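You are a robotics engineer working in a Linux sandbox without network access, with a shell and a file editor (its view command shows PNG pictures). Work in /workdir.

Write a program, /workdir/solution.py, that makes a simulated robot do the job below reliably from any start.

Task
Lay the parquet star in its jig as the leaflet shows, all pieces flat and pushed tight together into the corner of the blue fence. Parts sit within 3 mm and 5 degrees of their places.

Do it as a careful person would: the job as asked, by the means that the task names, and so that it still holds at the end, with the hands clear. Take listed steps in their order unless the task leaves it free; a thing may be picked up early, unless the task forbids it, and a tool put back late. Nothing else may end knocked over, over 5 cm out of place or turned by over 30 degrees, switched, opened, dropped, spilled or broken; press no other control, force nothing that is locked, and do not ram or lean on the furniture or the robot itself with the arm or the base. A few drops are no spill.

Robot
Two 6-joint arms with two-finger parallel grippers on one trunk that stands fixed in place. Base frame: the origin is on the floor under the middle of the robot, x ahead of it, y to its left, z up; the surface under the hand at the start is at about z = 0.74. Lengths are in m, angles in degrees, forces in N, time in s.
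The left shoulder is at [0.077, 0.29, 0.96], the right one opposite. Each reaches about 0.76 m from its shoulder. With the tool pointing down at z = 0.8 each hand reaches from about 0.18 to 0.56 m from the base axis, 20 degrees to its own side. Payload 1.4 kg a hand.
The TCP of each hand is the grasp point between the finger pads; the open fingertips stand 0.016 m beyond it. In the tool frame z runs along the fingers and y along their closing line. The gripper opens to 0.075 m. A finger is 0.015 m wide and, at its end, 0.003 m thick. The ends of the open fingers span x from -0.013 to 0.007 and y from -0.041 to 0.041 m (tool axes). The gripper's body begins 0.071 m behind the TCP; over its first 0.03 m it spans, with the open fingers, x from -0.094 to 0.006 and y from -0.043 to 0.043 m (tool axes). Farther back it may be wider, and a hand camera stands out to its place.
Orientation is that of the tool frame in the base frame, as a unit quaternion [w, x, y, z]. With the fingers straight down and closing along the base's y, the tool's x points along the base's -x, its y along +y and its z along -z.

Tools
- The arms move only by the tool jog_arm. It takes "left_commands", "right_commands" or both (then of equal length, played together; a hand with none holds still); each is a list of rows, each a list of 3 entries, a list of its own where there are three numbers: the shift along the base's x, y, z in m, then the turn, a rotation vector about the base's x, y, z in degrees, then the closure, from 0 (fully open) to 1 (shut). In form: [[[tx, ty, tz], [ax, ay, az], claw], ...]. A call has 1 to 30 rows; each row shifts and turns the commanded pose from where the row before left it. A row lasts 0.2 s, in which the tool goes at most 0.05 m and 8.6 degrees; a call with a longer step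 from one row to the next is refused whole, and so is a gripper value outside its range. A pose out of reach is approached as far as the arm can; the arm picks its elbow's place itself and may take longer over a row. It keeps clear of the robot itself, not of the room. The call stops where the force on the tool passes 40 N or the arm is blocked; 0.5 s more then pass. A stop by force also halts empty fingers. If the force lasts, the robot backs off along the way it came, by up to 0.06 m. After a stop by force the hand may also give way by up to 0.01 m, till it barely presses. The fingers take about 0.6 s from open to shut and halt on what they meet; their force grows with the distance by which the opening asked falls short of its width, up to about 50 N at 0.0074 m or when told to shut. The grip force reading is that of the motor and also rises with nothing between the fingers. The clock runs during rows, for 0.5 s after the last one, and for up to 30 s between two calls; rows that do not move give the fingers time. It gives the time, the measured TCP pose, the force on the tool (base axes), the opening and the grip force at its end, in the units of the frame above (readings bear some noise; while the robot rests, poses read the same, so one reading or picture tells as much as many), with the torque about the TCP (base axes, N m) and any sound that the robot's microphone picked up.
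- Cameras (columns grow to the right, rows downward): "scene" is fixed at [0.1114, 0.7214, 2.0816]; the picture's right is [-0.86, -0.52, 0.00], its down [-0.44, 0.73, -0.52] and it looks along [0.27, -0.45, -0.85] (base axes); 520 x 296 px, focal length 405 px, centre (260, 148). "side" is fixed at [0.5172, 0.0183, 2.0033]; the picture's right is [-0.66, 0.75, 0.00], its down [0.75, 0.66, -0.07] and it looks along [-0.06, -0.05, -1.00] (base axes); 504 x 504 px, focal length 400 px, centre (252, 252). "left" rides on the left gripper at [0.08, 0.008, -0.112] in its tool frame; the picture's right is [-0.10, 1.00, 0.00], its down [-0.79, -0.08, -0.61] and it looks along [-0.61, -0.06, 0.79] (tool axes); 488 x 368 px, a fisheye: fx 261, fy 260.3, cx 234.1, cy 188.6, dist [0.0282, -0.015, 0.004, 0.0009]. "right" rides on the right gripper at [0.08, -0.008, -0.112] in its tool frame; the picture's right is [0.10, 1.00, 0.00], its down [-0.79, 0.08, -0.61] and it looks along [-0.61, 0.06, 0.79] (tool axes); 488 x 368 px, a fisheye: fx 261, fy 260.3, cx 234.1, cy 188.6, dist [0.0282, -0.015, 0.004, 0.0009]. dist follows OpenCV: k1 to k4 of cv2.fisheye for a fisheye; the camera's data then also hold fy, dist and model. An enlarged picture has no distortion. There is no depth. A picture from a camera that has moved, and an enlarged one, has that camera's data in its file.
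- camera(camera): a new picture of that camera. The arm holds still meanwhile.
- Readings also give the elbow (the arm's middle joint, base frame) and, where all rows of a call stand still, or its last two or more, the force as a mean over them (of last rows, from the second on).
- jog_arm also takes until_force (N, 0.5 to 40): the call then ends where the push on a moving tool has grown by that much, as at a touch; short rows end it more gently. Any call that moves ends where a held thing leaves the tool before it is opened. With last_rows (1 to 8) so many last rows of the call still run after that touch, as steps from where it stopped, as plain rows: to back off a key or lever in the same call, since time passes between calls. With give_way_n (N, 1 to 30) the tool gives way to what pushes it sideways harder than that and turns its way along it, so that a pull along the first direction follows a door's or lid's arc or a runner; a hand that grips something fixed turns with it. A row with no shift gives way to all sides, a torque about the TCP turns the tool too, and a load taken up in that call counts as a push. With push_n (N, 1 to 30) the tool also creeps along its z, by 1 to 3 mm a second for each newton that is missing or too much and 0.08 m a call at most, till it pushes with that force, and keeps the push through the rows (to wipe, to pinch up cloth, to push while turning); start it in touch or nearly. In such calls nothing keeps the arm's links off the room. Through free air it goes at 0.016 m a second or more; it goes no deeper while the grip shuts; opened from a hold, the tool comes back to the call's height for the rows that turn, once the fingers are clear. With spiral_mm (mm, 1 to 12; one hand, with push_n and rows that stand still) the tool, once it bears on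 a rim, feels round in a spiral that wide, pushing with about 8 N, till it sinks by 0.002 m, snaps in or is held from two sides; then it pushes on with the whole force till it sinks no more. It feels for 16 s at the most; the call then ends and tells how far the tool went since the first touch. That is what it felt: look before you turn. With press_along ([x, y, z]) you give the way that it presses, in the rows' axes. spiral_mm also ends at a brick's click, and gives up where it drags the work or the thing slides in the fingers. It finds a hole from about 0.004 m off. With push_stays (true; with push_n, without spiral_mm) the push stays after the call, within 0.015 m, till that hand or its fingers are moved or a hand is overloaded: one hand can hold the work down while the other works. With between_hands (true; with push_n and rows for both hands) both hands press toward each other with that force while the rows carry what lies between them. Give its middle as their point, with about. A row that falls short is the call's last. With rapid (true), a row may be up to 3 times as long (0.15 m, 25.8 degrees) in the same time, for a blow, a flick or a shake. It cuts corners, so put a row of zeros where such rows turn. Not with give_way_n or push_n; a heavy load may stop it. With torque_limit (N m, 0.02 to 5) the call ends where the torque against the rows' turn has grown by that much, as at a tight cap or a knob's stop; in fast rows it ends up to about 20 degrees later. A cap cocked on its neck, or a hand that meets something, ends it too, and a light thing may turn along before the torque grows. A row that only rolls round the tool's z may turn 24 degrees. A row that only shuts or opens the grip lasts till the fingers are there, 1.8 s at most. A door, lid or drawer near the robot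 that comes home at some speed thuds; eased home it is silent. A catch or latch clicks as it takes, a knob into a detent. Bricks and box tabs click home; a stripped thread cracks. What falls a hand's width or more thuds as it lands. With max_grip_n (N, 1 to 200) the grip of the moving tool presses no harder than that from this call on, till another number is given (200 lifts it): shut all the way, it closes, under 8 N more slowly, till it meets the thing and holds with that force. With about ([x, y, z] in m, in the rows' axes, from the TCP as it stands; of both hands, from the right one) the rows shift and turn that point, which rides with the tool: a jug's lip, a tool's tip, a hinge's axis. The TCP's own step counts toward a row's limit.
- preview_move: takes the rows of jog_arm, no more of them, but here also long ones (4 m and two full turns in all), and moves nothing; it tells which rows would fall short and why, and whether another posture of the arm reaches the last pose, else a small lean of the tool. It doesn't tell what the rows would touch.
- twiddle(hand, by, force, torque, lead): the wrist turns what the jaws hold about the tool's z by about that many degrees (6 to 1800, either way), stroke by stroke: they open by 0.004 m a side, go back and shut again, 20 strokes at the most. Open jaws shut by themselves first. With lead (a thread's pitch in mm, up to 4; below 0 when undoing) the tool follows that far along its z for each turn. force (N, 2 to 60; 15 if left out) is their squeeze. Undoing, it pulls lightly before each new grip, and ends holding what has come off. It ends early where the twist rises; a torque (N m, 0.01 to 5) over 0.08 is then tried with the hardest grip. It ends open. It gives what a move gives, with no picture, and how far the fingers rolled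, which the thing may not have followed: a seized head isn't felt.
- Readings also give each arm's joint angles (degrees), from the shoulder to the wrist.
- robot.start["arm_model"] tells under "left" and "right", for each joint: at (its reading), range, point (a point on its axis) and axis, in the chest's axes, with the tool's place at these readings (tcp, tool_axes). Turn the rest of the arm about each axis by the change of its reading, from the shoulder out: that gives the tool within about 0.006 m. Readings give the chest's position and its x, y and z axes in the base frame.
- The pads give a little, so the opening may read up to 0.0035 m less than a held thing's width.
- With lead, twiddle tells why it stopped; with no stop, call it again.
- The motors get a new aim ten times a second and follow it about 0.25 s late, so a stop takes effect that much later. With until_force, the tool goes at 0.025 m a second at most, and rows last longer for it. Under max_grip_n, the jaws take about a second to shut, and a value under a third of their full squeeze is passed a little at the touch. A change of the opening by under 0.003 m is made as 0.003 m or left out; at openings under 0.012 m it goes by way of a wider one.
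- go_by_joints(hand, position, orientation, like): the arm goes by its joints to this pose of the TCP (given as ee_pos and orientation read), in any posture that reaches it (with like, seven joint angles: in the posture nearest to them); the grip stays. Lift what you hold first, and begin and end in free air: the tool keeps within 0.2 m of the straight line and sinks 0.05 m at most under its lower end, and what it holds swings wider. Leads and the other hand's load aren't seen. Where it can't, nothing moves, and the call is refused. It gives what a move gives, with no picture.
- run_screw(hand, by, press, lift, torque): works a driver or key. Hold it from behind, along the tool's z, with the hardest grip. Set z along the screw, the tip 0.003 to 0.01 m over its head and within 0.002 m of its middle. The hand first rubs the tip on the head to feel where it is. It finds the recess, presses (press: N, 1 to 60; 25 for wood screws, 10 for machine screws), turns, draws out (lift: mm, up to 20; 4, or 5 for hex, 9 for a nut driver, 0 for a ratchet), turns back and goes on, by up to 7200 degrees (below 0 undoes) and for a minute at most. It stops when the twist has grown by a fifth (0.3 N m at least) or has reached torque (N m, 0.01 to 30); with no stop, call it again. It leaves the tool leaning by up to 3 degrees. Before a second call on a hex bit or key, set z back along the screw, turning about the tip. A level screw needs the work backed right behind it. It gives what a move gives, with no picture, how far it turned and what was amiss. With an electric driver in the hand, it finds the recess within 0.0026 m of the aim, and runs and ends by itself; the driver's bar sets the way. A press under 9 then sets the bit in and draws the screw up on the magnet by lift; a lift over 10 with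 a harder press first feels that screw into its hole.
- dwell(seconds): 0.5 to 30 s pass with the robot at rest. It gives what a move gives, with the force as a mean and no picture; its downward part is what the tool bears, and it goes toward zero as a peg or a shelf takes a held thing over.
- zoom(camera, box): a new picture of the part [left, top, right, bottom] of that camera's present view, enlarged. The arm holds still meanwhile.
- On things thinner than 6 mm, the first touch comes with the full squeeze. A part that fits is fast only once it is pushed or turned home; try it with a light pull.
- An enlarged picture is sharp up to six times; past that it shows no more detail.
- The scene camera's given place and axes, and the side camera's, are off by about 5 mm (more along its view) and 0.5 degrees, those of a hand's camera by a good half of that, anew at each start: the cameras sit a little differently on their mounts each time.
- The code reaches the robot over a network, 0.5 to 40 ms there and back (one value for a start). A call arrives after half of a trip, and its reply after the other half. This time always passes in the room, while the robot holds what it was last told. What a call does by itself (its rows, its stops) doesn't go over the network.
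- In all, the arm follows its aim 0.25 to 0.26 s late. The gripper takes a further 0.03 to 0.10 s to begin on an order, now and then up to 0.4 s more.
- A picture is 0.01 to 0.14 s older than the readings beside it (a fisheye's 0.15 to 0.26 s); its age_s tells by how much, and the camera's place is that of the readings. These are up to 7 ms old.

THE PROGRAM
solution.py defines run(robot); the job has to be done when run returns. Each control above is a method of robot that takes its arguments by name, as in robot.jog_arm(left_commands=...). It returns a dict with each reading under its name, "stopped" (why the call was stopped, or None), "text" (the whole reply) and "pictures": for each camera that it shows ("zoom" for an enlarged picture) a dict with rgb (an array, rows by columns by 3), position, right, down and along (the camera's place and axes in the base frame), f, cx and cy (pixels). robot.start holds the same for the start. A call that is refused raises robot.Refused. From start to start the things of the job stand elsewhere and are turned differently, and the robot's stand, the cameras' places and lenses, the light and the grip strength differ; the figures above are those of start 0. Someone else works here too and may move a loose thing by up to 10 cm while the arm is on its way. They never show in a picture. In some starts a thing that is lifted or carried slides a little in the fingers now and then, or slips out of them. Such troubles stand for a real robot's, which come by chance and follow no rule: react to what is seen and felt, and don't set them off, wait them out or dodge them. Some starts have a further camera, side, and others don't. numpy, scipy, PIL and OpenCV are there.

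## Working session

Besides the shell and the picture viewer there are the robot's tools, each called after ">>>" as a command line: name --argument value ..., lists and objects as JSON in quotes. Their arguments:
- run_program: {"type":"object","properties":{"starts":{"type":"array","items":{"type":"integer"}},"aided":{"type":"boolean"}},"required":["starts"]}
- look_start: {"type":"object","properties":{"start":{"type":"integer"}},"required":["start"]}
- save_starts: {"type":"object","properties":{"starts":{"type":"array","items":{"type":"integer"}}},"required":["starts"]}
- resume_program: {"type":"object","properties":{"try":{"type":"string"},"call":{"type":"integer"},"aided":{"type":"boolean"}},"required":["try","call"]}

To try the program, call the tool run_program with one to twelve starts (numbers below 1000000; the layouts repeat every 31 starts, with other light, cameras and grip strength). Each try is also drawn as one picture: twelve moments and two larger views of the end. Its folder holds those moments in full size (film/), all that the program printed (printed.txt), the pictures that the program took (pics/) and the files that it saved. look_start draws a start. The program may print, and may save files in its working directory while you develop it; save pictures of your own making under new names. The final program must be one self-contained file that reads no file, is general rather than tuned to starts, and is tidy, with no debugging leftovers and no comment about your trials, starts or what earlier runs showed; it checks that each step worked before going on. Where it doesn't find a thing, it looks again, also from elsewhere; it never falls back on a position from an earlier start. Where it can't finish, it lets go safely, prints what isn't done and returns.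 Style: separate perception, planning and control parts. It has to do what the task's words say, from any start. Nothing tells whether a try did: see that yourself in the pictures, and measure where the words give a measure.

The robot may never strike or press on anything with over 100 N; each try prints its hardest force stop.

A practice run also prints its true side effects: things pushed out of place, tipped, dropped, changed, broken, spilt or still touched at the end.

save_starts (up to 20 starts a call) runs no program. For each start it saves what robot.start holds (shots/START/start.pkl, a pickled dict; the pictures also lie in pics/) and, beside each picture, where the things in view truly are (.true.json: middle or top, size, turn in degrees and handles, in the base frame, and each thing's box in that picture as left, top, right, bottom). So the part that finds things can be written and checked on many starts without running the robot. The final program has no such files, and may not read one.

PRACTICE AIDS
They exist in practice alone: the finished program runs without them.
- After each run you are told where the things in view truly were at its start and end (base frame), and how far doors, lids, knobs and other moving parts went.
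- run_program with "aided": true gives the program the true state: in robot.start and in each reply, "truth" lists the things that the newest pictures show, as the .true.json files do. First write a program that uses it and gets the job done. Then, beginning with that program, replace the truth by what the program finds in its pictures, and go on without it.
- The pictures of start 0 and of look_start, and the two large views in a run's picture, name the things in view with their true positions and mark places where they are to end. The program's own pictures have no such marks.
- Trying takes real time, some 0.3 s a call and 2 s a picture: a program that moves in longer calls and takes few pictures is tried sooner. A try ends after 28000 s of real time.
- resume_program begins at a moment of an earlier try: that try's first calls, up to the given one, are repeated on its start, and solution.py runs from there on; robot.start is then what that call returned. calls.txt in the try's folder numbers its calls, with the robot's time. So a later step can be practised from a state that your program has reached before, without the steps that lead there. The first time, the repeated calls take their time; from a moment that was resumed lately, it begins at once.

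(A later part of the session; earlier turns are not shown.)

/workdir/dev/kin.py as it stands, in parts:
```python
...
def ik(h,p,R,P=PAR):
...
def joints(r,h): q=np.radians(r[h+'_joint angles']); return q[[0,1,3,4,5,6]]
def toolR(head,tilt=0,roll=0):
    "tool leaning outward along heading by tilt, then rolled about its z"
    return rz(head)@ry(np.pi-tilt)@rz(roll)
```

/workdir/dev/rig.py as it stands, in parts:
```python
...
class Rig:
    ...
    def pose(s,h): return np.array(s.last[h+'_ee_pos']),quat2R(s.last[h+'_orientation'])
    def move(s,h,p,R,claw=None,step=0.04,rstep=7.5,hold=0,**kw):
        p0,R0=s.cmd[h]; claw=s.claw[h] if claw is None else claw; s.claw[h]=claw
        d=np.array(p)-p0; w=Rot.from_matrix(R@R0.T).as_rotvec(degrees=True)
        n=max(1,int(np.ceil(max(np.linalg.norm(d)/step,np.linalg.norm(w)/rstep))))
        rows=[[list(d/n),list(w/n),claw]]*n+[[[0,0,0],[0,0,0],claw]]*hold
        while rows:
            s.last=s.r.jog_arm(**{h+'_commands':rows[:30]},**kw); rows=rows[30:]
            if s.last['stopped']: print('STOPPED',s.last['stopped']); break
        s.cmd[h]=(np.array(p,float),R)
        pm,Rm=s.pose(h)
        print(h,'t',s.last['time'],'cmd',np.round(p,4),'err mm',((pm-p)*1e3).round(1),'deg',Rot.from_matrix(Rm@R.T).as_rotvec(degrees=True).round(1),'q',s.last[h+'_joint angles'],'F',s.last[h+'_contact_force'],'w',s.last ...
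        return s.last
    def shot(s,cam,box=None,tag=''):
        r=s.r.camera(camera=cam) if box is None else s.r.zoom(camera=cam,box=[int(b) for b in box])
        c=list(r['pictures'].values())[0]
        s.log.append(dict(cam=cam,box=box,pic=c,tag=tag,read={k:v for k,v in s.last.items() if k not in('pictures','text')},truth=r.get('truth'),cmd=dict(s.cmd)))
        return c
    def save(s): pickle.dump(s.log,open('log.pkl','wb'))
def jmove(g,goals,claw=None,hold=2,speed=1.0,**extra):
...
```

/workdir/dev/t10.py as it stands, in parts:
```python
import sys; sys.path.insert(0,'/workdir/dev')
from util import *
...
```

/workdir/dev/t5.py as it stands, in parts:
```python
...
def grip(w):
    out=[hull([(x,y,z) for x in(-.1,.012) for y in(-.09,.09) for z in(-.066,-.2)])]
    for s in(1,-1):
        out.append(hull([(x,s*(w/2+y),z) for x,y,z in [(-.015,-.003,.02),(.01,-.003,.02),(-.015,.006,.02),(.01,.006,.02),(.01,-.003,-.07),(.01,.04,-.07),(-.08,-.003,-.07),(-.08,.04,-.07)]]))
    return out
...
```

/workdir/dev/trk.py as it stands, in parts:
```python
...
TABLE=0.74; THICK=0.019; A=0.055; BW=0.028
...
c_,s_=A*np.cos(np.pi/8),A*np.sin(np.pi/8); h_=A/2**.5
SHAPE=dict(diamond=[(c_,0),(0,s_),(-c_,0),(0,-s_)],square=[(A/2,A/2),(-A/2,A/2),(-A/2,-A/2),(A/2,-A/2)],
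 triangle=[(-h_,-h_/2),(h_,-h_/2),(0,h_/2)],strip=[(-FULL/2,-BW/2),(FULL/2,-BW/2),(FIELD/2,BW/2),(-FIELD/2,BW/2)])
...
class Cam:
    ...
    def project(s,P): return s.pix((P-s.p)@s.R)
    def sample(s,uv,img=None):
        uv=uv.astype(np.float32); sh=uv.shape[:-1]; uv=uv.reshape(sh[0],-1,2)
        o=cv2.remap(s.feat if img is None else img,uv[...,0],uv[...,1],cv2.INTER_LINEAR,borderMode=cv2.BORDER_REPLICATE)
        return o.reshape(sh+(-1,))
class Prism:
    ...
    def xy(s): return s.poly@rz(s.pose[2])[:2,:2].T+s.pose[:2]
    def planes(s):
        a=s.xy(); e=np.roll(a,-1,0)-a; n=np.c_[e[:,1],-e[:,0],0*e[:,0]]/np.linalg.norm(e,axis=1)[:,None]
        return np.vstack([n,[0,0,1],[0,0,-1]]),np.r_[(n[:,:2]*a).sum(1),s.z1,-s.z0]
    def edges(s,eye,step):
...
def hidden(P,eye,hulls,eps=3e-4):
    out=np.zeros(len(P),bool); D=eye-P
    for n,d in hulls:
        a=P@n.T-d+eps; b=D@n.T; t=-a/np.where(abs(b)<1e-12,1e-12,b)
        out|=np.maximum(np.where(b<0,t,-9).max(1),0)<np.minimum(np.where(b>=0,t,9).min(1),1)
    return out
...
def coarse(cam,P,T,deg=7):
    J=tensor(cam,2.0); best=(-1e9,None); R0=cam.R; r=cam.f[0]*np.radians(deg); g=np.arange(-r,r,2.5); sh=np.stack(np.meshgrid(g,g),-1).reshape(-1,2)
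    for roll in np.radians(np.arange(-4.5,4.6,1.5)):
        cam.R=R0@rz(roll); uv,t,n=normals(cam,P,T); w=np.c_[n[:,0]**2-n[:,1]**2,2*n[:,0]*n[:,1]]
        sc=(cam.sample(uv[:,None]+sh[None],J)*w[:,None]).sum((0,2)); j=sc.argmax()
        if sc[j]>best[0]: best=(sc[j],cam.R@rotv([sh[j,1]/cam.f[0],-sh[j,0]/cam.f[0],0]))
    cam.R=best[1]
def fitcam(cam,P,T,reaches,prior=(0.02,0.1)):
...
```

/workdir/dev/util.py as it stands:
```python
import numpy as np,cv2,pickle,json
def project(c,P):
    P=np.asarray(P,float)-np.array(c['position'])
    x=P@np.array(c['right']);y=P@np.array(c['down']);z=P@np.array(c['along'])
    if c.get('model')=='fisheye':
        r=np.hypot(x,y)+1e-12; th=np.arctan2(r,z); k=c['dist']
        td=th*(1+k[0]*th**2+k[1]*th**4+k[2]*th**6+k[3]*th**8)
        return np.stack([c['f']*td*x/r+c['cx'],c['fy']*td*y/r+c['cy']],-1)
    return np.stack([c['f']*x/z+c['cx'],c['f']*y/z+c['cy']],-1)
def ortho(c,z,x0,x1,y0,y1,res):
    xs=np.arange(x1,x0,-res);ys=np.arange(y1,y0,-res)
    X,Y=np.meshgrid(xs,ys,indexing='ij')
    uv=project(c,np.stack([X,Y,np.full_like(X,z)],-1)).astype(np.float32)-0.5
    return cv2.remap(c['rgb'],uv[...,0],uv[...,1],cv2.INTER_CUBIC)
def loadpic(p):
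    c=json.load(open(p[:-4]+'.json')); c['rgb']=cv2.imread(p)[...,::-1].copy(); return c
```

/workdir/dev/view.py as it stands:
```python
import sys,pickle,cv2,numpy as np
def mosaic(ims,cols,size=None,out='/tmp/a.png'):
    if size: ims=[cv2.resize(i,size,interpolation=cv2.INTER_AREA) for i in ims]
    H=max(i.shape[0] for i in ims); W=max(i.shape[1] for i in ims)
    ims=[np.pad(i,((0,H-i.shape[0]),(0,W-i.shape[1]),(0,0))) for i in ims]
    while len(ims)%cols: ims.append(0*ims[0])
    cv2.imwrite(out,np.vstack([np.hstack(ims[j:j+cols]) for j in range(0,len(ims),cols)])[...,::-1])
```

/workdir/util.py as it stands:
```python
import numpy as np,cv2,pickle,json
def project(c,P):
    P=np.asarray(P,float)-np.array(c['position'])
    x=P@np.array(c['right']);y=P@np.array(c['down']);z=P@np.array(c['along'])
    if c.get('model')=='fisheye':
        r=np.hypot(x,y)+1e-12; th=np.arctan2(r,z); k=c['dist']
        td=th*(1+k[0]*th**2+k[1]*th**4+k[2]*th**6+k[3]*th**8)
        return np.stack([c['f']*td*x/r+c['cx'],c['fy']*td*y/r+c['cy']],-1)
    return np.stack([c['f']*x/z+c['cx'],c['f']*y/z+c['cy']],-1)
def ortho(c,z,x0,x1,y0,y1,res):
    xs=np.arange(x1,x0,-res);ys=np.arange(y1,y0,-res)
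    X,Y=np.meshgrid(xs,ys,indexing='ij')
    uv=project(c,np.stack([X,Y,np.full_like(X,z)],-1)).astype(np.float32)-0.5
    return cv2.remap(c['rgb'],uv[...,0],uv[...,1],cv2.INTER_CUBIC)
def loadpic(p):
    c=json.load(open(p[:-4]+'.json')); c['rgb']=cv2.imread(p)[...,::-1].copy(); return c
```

View /tmp/a.png

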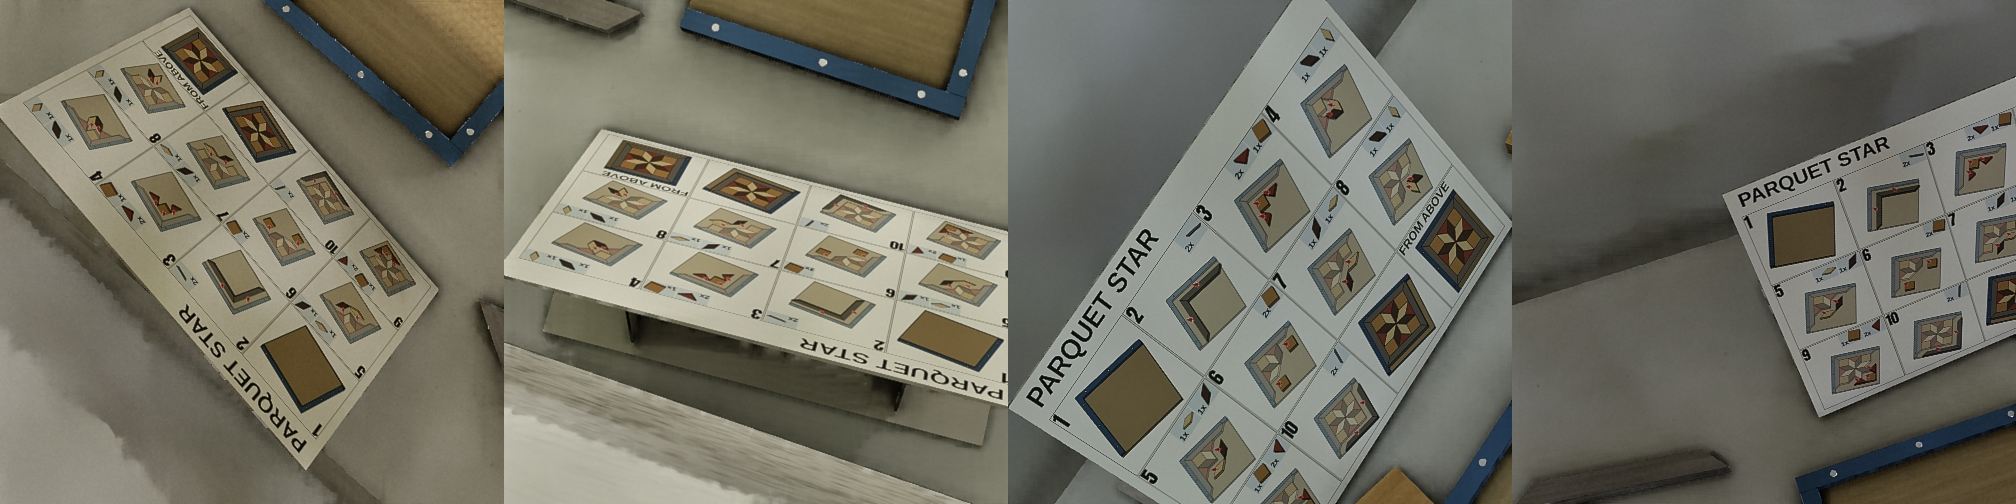

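View /tmp/b.png

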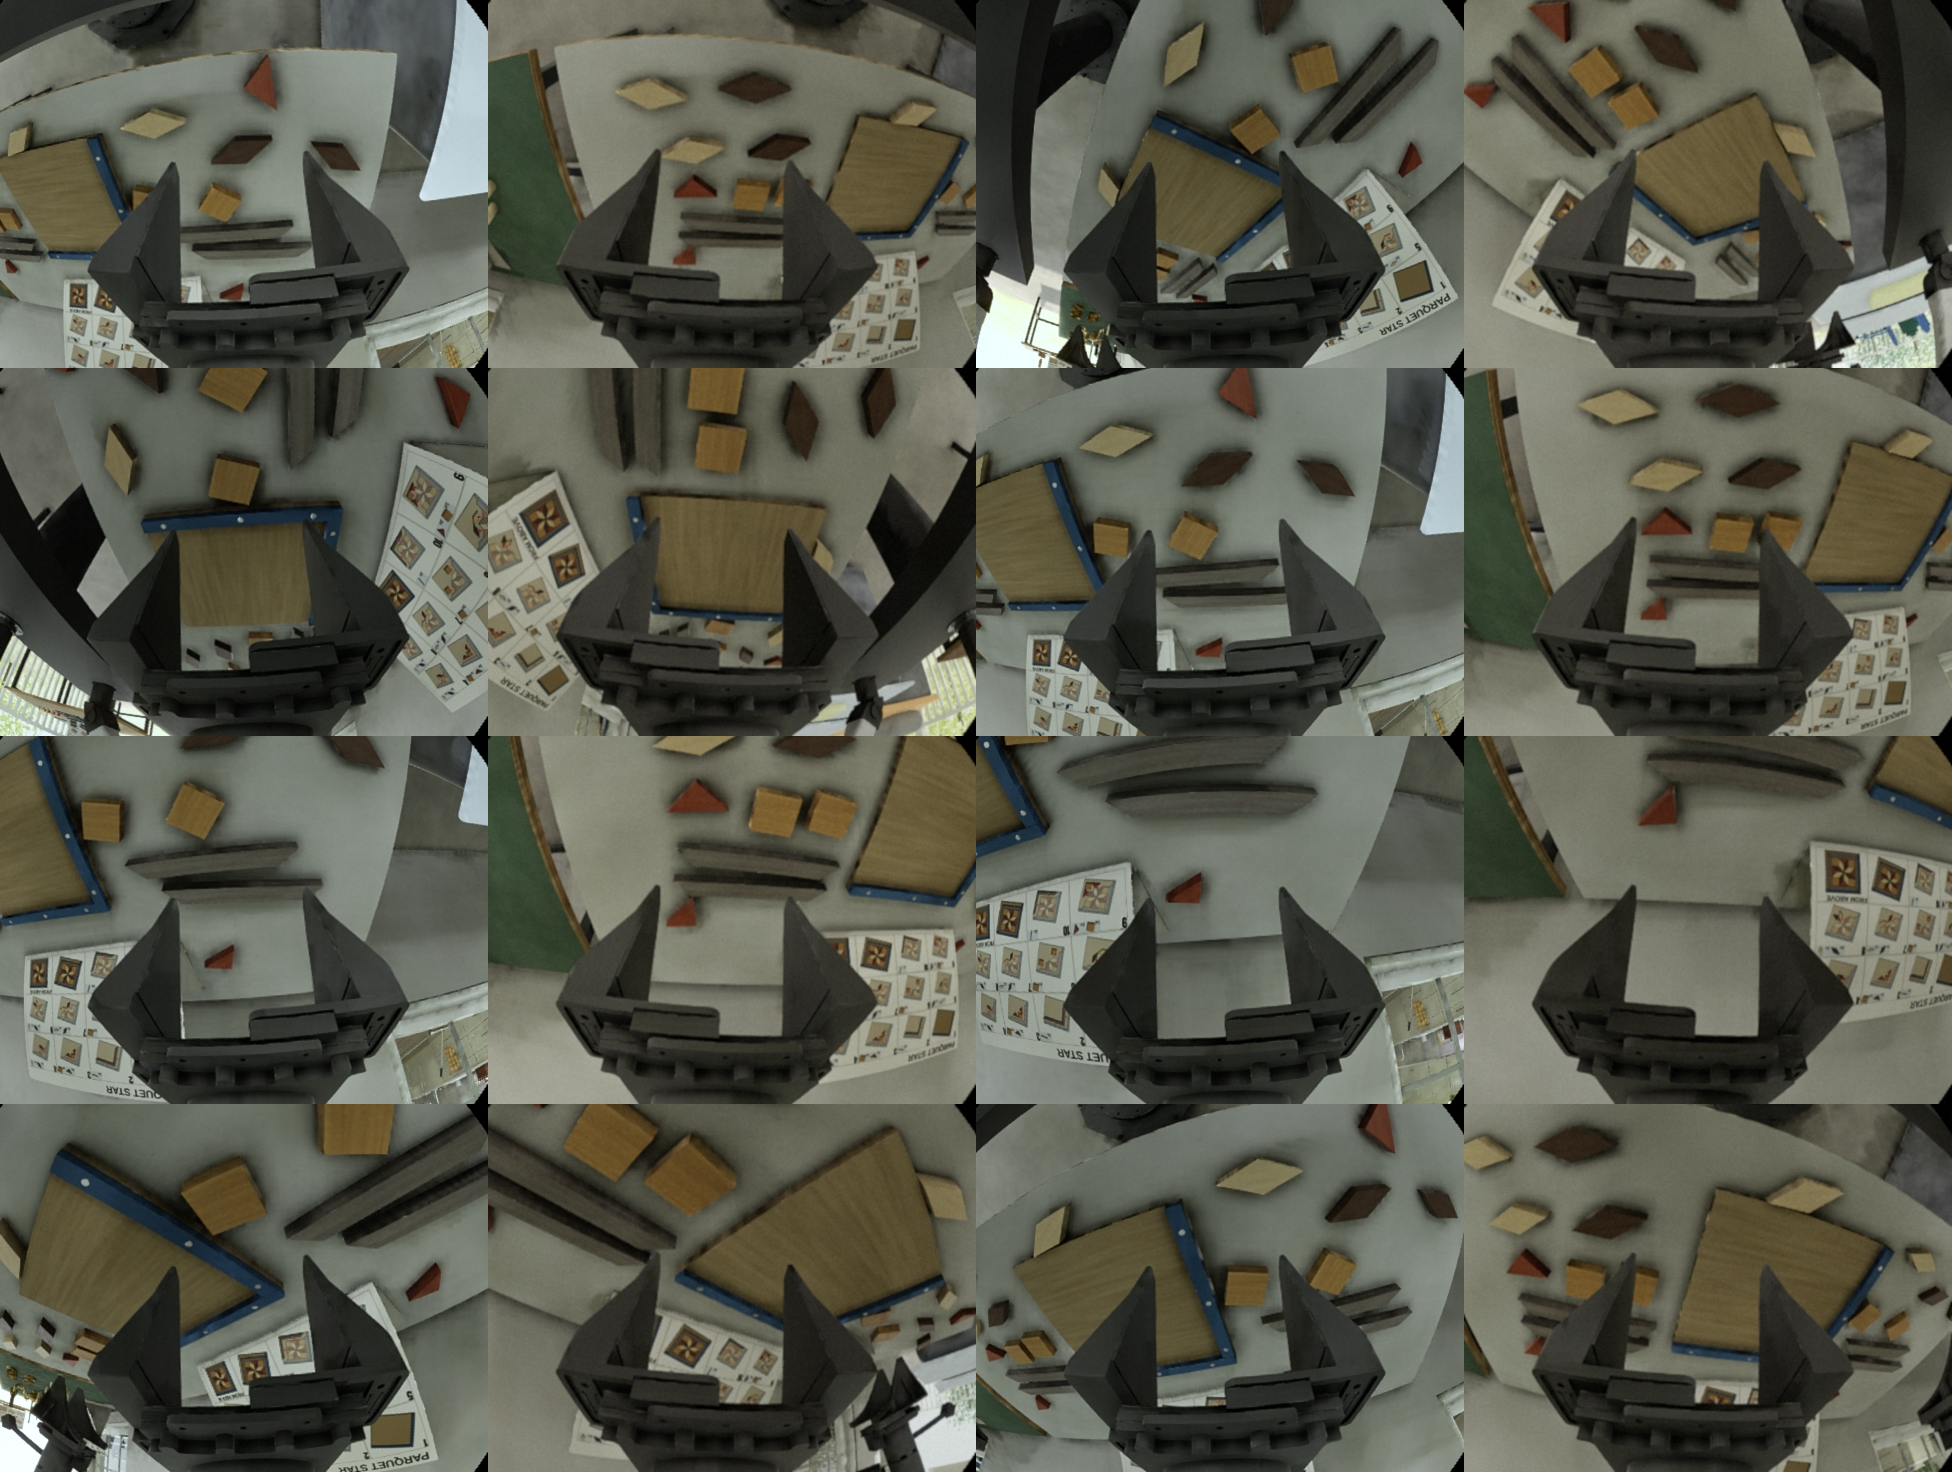

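```bash
cd /workdir; cat >> dev/rig.py <<'EOF'
def lmove(g,h,p,R,claw=None,n=None,hold=1,**kw):
    p0,R0=g.cmd[h]; d=np.array(p)-p0; w=Rot.from_matrix(R@R0.T).as_rotvec(degrees=True)
    if claw is not None: g.claw[h]=claw
    n=n or max(2,int(np.ceil(max(np.linalg.norm(d)/.008,np.linalg.norm(w)/3))))
    t=np.arange(n+1)/n; s=np.diff(t*t*(3-2*t))
    rows=[[list(d*k),list(w*k),g.claw[h]] for k in s]+[[[0,0,0],[0,0,0],g.claw[h]]]*hold
    for i in range(0,len(rows),30):
        g.last=g.r.jog_arm(**{h+'_commands':rows[i:i+30]},**kw)
        if g.last['stopped']: print('STOP',g.last['stopped'])
    g.cmd[h]=(np.array(p,float),R)
EOF
cat > solution.py <<'EOF'
import sys,time,traceback; sys.path.insert(0,'/workdir/dev')
from rig import *
D=np.radians
def run(robot):
    g=Rig(robot); h='left'; out=open('out.txt','w')
    def rep(tag,look=False):
        p,R=g.pose(h); s=''
        if look:
            g.shot('side',None); tr=g.log[-1]['truth']; tr=tr['things'] if isinstance(tr,dict) else tr
            t=min(tr,key=lambda t:np.hypot(t['centre'][0]-p[0],t['centre'][1]-p[1])); s=f"{t['name']} {t['centre']} {t['yaw']}"
        print(tag,'cmd',(g.cmd[h][0]*1e3).round(1),'err',((p-g.cmd[h][0])*1e3).round(1),Rot.from_matrix(R@g.cmd[h][1].T).as_rotvec(degrees=True).round(1),'F',g.last[h+'_contact_force'],s,file=out,flush=True)
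    try:
      c=np.array([.424,.382]); 
      for tilt,depth in((0,.006),(35,.006)):
        R=toolR(0,D(tilt)); tip=lambda x,y,z,R:np.array([x,y,z])-R@[.003,0,.016]
        jmove(g,{h:ik(h,tip(*c,.80,R),R)},claw=1-.02/.075); rep('hover',True)
        z=.775
        while z>.735:
            lmove(g,h,tip(*c,z,R),R); rep('down'); z-=.003
            if z<.765 and g.last[h+'_contact_force'][2]>16: break
        z+=.003
        for d,yaw in(((-.03,0),0),((-.03,.04),0),((-.03,.04),30),((-.03,.04),0),((0,.04),0),((0,0),0)):
            R=toolR(D(yaw),D(tilt)); lmove(g,h,tip(*(c+d),z,R),R); rep('drag',True)
        g.shot(h); lmove(g,h,tip(*c,.80,R),R); rep('up',True)
    except Exception: print(traceback.format_exc()[-600:])
    g.save()
EOF
```

```text
(no output)
```

>>> run_program --starts '[4]' --aided true

```text
start 4: the program ran to its end; ended at 63 s after 57 calls; force stops 0; side effects: none; picture: runs/013_start4/film.png
truly, at the start (base frame, m): maple diamond middle [0.206, 0.086, 0.749], turned 78.0 degrees; walnut diamond middle [0.291, -0.19, 0.749], turned -96.0 degrees; maple diamond middle [0.286, 0.566, 0.749], turned 12.0 degrees; walnut diamond middle [0.409, -0.163, 0.749], turned 15.0 degrees; maple diamond middle [0.293, -0.362, 0.749], turned -75.0 degrees; walnut diamond middle [0.52, 0.535, 0.749], turned 14.0 degrees; maple diamond middle [0.401, -0.476, 0.749], turned 77.0 degrees; walnut diamond middle [0.248, 0.367, 0.749], turned -107.0 degrees; oak square middle [0.45, 0.251, 0.749], turned -18.0 degrees; cherry triangle middle [0.663, 0.319, 0.749], turned -30.0 degrees; ash border strip middle [0.515, 0.355, 0.749], turned -90.0 degrees; oak square middle [0.602, 0.127, 0.749], turned 76.0 degrees; cherry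 triangle middle [0.451, -0.267, 0.749], turned 99.0 degrees; ash border strip middle [0.522, -0.242, 0.749], turned -93.0 degrees; oak square middle [0.424, 0.382, 0.749], turned -31.0 degrees; cherry triangle middle [0.305, 0.259, 0.749], turned 163.0 degrees
truly, at the end (base frame, m): maple diamond middle [0.206, 0.086, 0.749], turned 78.0 degrees; walnut diamond middle [0.291, -0.19, 0.749], turned -96.0 degrees; maple diamond middle [0.286, 0.566, 0.749], turned 12.0 degrees; walnut diamond middle [0.409, -0.163, 0.749], turned 15.0 degrees; maple diamond middle [0.293, -0.362, 0.749], turned -75.0 degrees; walnut diamond middle [0.52, 0.535, 0.749], turned 14.0 degrees; maple diamond middle [0.401, -0.476, 0.749], turned 77.0 degrees; walnut diamond middle [0.248, 0.367, 0.749], turned -107.0 degrees; oak square middle [0.45, 0.251, 0.749], turned -18.0 degrees; cherry triangle middle [0.663, 0.319, 0.749], turned -30.0 degrees; ash border strip middle [0.515, 0.355, 0.749], turned -90.0 degrees; oak square middle [0.602, 0.127, 0.749], turned 76.0 degrees; cherry triangle middle [0.451, -0.267, 0.749], turned 99.0 degrees; ash border strip middle [0.522, -0.242, 0.749], turned -93.0 degrees; oak square middle [0.379, 0.389, 0.749], turned -50.0 degrees; cherry triangle middle [0.305, 0.259, 0.749], turned 163.0 degrees
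```

```bash
cd /workdir; cat $(ls -d runs/* | tail -1)/out.txt
```

```text
hover cmd [427. 382. 816.] err [-0.8  0.5  1.1] [0.5 0.1 0.3] F [-3.6, -1.8, 0.5] oak square [0.424, 0.382, 0.749] -31.0
down cmd [427. 382. 791.] err [0.4 1.2 2.4] [0.5 0.1 0.3] F [-0.7, -0.6, 1.4] 
down cmd [427. 382. 788.] err [-0.3  1.2  1.6] [0.5 0.2 0.3] F [-2.8, -0.5, 0.7] 
down cmd [427. 382. 785.] err [-0.8  1.2  2.2] [0.5 0.1 0.3] F [-0.8, -1.5, 0.3] 
down cmd [427. 382. 782.] err [-0.5  0.3  2.3] [0.5 0.1 0.2] F [-0.4, -0.4, 1.9] 
down cmd [427. 382. 779.] err [-0.3  0.9  1.6] [0.5 0.1 0.3] F [-1.9, -1.0, 1.1] 
down cmd [427. 382. 776.] err [-0.5  1.   1.2] [0.5 0.2 0.3] F [-1.6, -0.5, 1.1] 
down cmd [427. 382. 773.] err [-0.4  1.7  1.6] [0.5 0.2 0.3] F [-2.5, -1.5, 3.9] 
down cmd [427. 382. 770.] err [-0.6  1.1  4.1] [0.3 0.2 0.3] F [1.8, 0.2, 7.0] 
down cmd [427. 382. 767.] err [-0.8  1.3  6.4] [0.5 0.3 0.3] F [-2.2, -1.3, 11.8] 
down cmd [427. 382. 764.] err [-1.1  1.3  8.9] [0.5 0.3 0.3] F [-0.2, -0.5, 16.0] 
down cmd [427. 382. 761.] err [-1.5  1.1 11.1] [0.3 0.5 0.3] F [-1.5, 0.0, 21.7] 
drag cmd [397. 382. 761.] err [21.3  1.5  9.6] [ 0.3 -4.5  0.5] F [5.6, -0.6, 25.4] oak square [0.423, 0.382, 0.749] -31.0
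drag cmd [397. 422. 761.] err [ 10.7 -15.   10.4] [-4.2 -2.6  1.5] F [2.4, -5.3, 24.3] oak square [0.421, 0.384, 0.752] -31.0
drag cmd [396.6 423.5 761. ] err [  9.  -10.8  10.9] [-3.6 -2.1  0.4] F [3.8, -2.1, 22.0] oak square [0.421, 0.387, 0.751] -28.0
drag cmd [397. 422. 761.] err [ 4.  -7.3 10.6] [-2.1 -0.9  1.4] F [0.6, -1.8, 22.6] oak square [0.42, 0.387, 0.75] -30.0
drag cmd [427. 422. 761.] err [-21.7  -7.2  12.2] [-1.8  5.2  0.3] F [-4.9, -2.1, 17.6] oak square [0.42, 0.387, 0.749] -30.0
drag cmd [427. 382. 761.] err [-18.8  20.5  12.7] [ 5.6  5.2 -2.3] F [0.8, 7.5, 19.7] oak square [0.42, 0.387, 0.749] -30.0
up cmd [427. 382. 816.] err [ 0.3  1.3 -2.1] [ 0.5  0.2 -0.3] F [0.2, 0.6, -1.6] oak square [0.424, 0.38, 0.749] -30.0
hover cmd [417.3 382.  814.8] err [-1.7  0.2 -0.9] [0.  0.4 0.3] F [3.0, 0.2, -0.9] oak square [0.424, 0.38, 0.749] -30.0
down cmd [417.3 382.  789.8] err [-1.6  0.3  1.2] [0.  0.2 0.3] F [-0.9, 0.1, 1.6] 
down cmd [417.3 382.  786.8] err [-1.1  0.5  1.2] [0.  0.2 0.3] F [0.5, 0.4, 2.4] 
down cmd [417.3 382.  783.8] err [-1.7  0.8  0.4] [0.  0.3 0.4] F [-1.3, 0.1, 1.8] 
down cmd [417.3 382.  780.8] err [-1.4  0.9  0.5] [0.  0.2 0.4] F [0.3, -0.8, 2.1] 
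down cmd [417.3 382.  777.8] err [-0.7  0.6  0.9] [0.1 0.2 0.4] F [0.2, 0.4, 1.6] 
down cmd [417.3 382.  774.8] err [-0.6 -0.3  1.4] [0.  0.2 0.3] F [-0.3, 0.1, 2.0] 
down cmd [417.3 382.  771.8] err [-0.2  0.5  0.5] [0.  0.1 0.3] F [-3.5, -0.5, 4.0] 
down cmd [417.3 382.  768.8] err [2.8 0.6 2.9] [ 0.1 -0.5  0.1] F [-3.9, -0.5, 5.5] 
down cmd [417.3 382.  765.8] err [6.1 1.4 5.2] [ 0.1 -1.5  0. ] F [-2.5, -0.5, 9.4] 
down cmd [417.3 382.  762.8] err [9.5 1.7 7.9] [ 0.2 -2.3  0.1] F [-3.6, -0.1, 11.8] 
down cmd [417.3 382.  759.8] err [13.8  2.5 10. ] [ 0.3 -3.5 -0. ] F [-4.0, -0.8, 14.5] 
down cmd [417.3 382.  756.8] err [16.7  3.1 12.7] [ 0.4 -4.3 -0.1] F [-5.6, -1.5, 16.3] 
drag cmd [387.3 382.  756.8] err [23.3  3.8 13.5] [ 0.7 -5.9 -0. ] F [3.5, 0.3, 4.4] oak square [0.407, 0.381, 0.749] -30.0
drag cmd [387.3 422.  756.8] err [21.7 -3.5 13.2] [-1.3 -5.9 -1.4] F [-1.7, -5.0, 12.6] oak square [0.407, 0.41, 0.749] -31.0
drag cmd [388.2 418.6 756.8] err [22.7  3.7 13.4] [ 0.7 -5.7 -0.8] F [1.0, -0.4, 5.0] oak square [0.406, 0.411, 0.749] -30.0
drag cmd [387.3 422.  756.8] err [21.1  3.7 13.6] [ 0.5 -5.5 -0.2] F [-0.6, -1.8, 7.2] oak square [0.406, 0.411, 0.749] -30.0
drag cmd [417.3 422.  756.8] err [17.6  2.4 13.1] [-0.  -4.6 -0.6] F [-2.8, -0.2, 11.5] oak square [0.408, 0.411, 0.751] -31.0
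drag cmd [417.3 382.  756.8] err [2.2 0.9 1.1] [ 0.1 -0.4 -0.4] F [2.6, 1.1, -1.9] oak square [0.38, 0.39, 0.749] -50.0
up cmd [417.3 382.  814.8] err [ 0.1 -0.2 -0.2] [-0.1 -0.  -0.4] F [0.5, 0.6, -2.6] oak square [0.379, 0.389, 0.749] -50.0
```

```bash
cd /workdir; python -c "
import sys; sys.path.insert(0,'dev')
from view import *
ims=[]
for i in range(0,31):
    s=pickle.load(open('shots/%d/start.pkl'%i,'rb')); ims.append(s['pictures']['right' if i%2 else 'left']['rgb'][:250])
mosaic(ims,6,size=(325,167))
"; python -c "import torch" 2>&1 | tail -1; python -c "import numba" 2>&1 | tail -1; which gcc cc
```

```text
ModuleNotFoundError: No module named 'torch'
ModuleNotFoundError: No module named 'numba'which: no gcc in (/usr/local/sbin:/usr/local/bin:/usr/sbin:/usr/bin:/sbin:/bin)
which: no cc in (/usr/local/sbin:/usr/local/bin:/usr/sbin:/usr/bin:/sbin:/bin)
```

View /tmp/a.png

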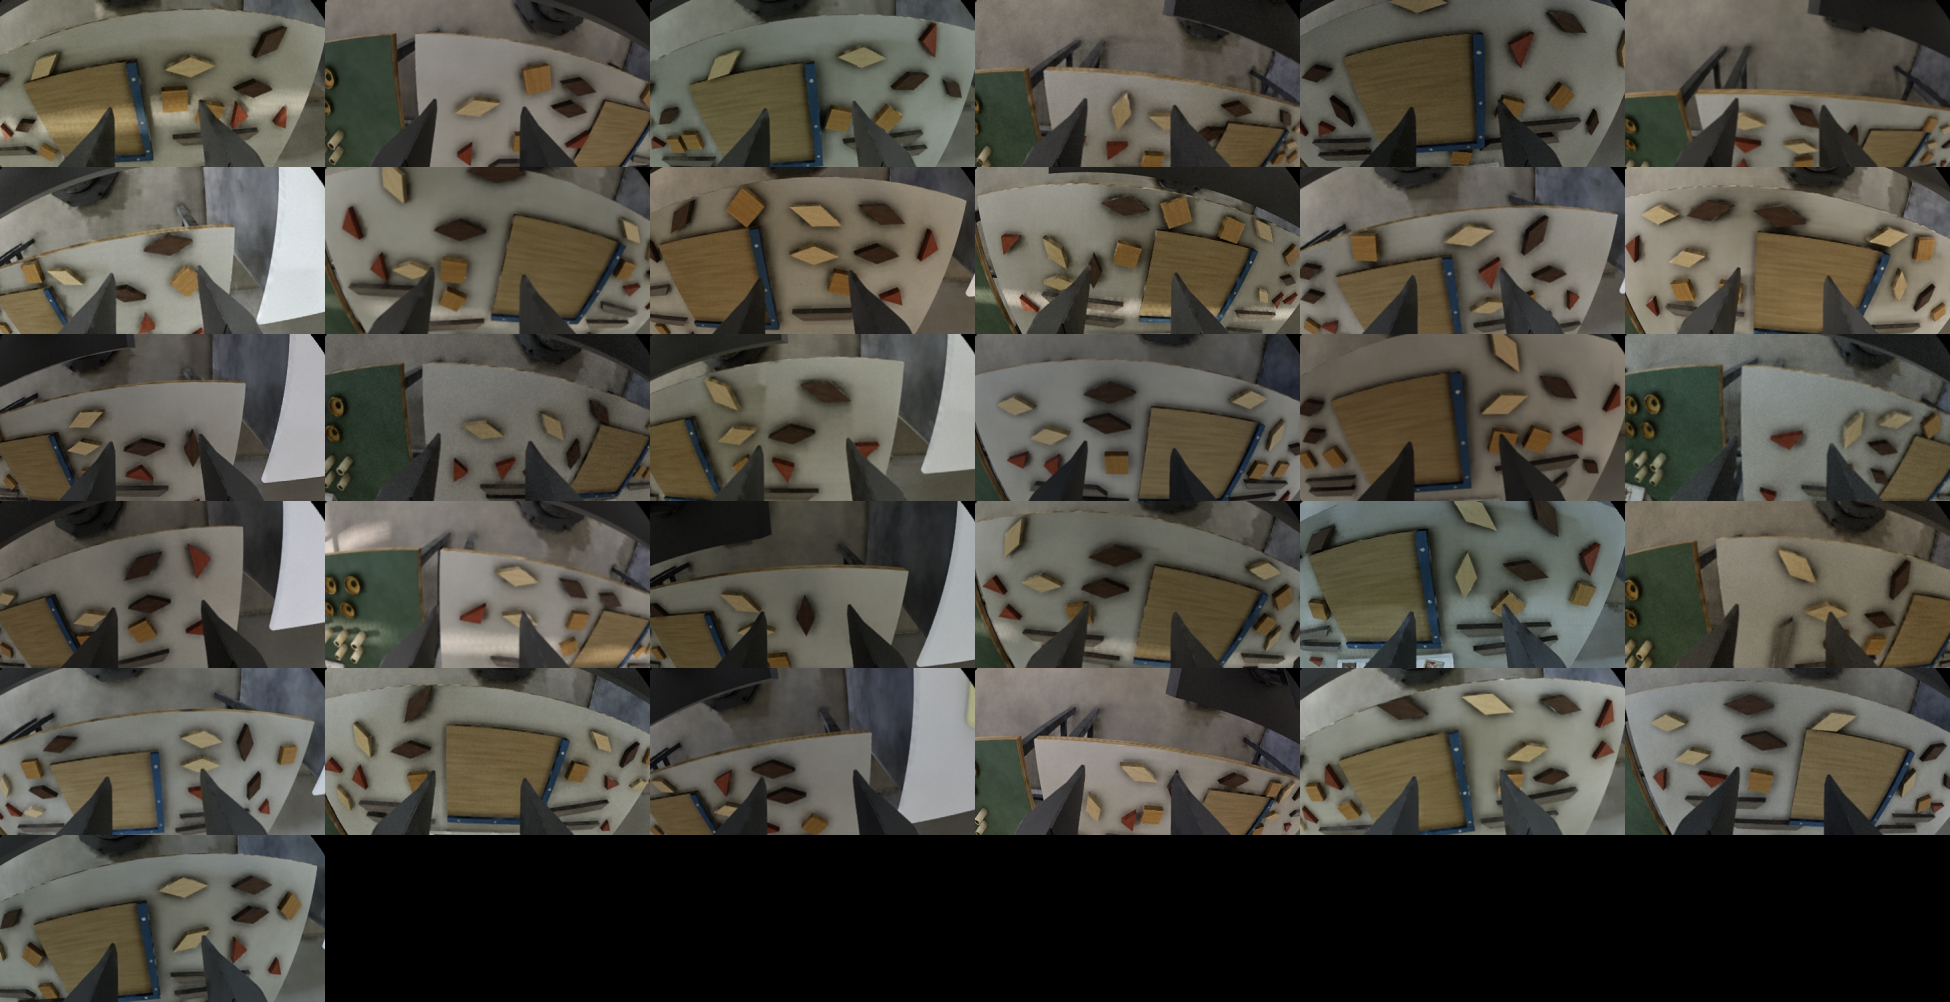

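```bash
cd /workdir; cat > dev/t11.py <<'EOF'
import sys; sys.path.insert(0,'/workdir/dev')
from t5 import *
from view import mosaic
import collections
np.set_printoptions(suppress=True,linewidth=160,precision=2)
C=collections.defaultdict(list); ims=[]
for i in range(31):
    s=pickle.load(open('/workdir/shots/%d/start.pkl'%i,'rb'))
    tr={}
    for c in('side','scene','left','right'):
        for t in json.load(open('/workdir/shots/%d/pics/000_%s.true.json'%(i,c)))['things']: tr[tuple(t['centre'])]=t
    tr=list(tr.values())
    S=[Prism(SHAPE[t['name'].split()[-1]],TABLE,TABLE+THICK,(t['centre'][0],t['centre'][1],np.radians(t['yaw']))) for t in tr]
    for h in('left','right'):
        cam=Cam(s['pictures'][h]); p,R=fk(h,joints(s,h)); mp,mR=R.T@(cam.p-p),R.T@cam.R
        vis=lambda P:(~hidden(P,cam.p,[s.planes() for s in S])&~hidden((P-pt)@Rt,mp,grip(.075))&(cam.project(P)>5).all(1)&(cam.project(P)<np.array(cam.rgb.shape[1::-1])-6).all(1))
        for rep in range(3):
            Rt=cam.R@mR.T; pt=cam.p-Rt@mp
            P,T,K=[np.concatenate(x) for x in zip(*[s.edges(cam.p,.005) for s in S])]; ok=vis(P); P,T=P[ok],T[ok]
            if rep==0: coarse(cam,P,T)
            else: r,w,H,m,n=fitcam(cam,P,T,[10,8,6,5] if rep==1 else [4,3,3])
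        if (w>.4).mean()<.6: continue
        G=np.stack(np.meshgrid(np.arange(.25,.6,.01),np.arange(-.6,.6,.01),[.74]),-1).reshape(-1,3); G=G[vis(G)&(abs(G[:,1])>.2)]
        W=np.median(cam.sample(cam.project(G)[:,None])[:,0],0)
        for t,q in zip(tr,S):
            a=q.xy(); c=a.mean(0); P=np.c_[np.vstack([c,c+.4*(a-c)]),np.full(len(a)+1,.759)]
            if vis(P).all() and np.linalg.norm(P[0]-cam.p)<.5: C[t['name']].append(cam.sample(cam.project(P)[:,None])[:,0].mean(0)-W)
        C['white'].append(W)
for k,v in C.items(): v=np.array(v); print(k,len(v),'med',np.median(v,0),'p2',np.percentile(v,2,0),'p98',np.percentile(v,98,0))
for d in ['011_start0','012_start2','012_start4','012_start40']:
    L=pickle.load(open('/workdir/runs/%s/log.pkl'%d,'rb'))
    print(d,[l['pic']['rgb'][330:345,230:260].mean((0,1)).round(0)[1] for l in L if l['tag']=='survey' and l['cam']=='left'])
    ims+=[l['pic']['rgb'] for l in L if l['tag'] in('finger','shut')]
mosaic(ims[:8],4)
EOF
python dev/t11.py
```

```text
maple diamond 40 med [0.03 0.24 0.52] p2 [-0.05  0.18  0.38] p98 [0.17 0.31 0.61]
walnut diamond 46 med [-1.02  0.58  0.54] p2 [-1.15  0.43  0.4 ] p98 [-0.8   0.67  0.62]
oak square 22 med [-0.34  0.6   1.13] p2 [-0.45  0.55  1.  ] p98 [-0.23  0.68  1.31]
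white 26 med [4.8  0.04 0.22] p2 [ 4.65 -0.14  0.04] p98 [5.   0.22 0.35]
cherry triangle 9 med [-0.68  1.43  1.07] p2 [-0.81  1.28  0.88] p98 [-0.39  1.62  1.23]
ash border strip 2 med [-0.49  0.13  0.15] p2 [-0.53  0.12  0.15] p98 [-0.46  0.13  0.15]
011_start0 [np.float64(25.0), np.float64(18.0), np.float64(19.0), np.float64(26.0), np.float64(24.0), np.float64(30.0), np.float64(23.0), np.float64(26.0)]
012_start2 [np.float64(26.0), np.float64(16.0), np.float64(13.0), np.float64(22.0), np.float64(19.0), np.float64(17.0), np.float64(17.0), np.float64(22.0)]
012_start4 [np.float64(10.0), np.float64(9.0), np.float64(9.0), np.float64(12.0), np.float64(12.0), np.float64(10.0), np.float64(7.0), np.float64(14.0)]
012_start40 [np.float64(24.0), np.float64(19.0), np.float64(15.0), np.float64(21.0), np.float64(20.0), np.float64(24.0), np.float64(27.0), np.float64(23.0)]
```

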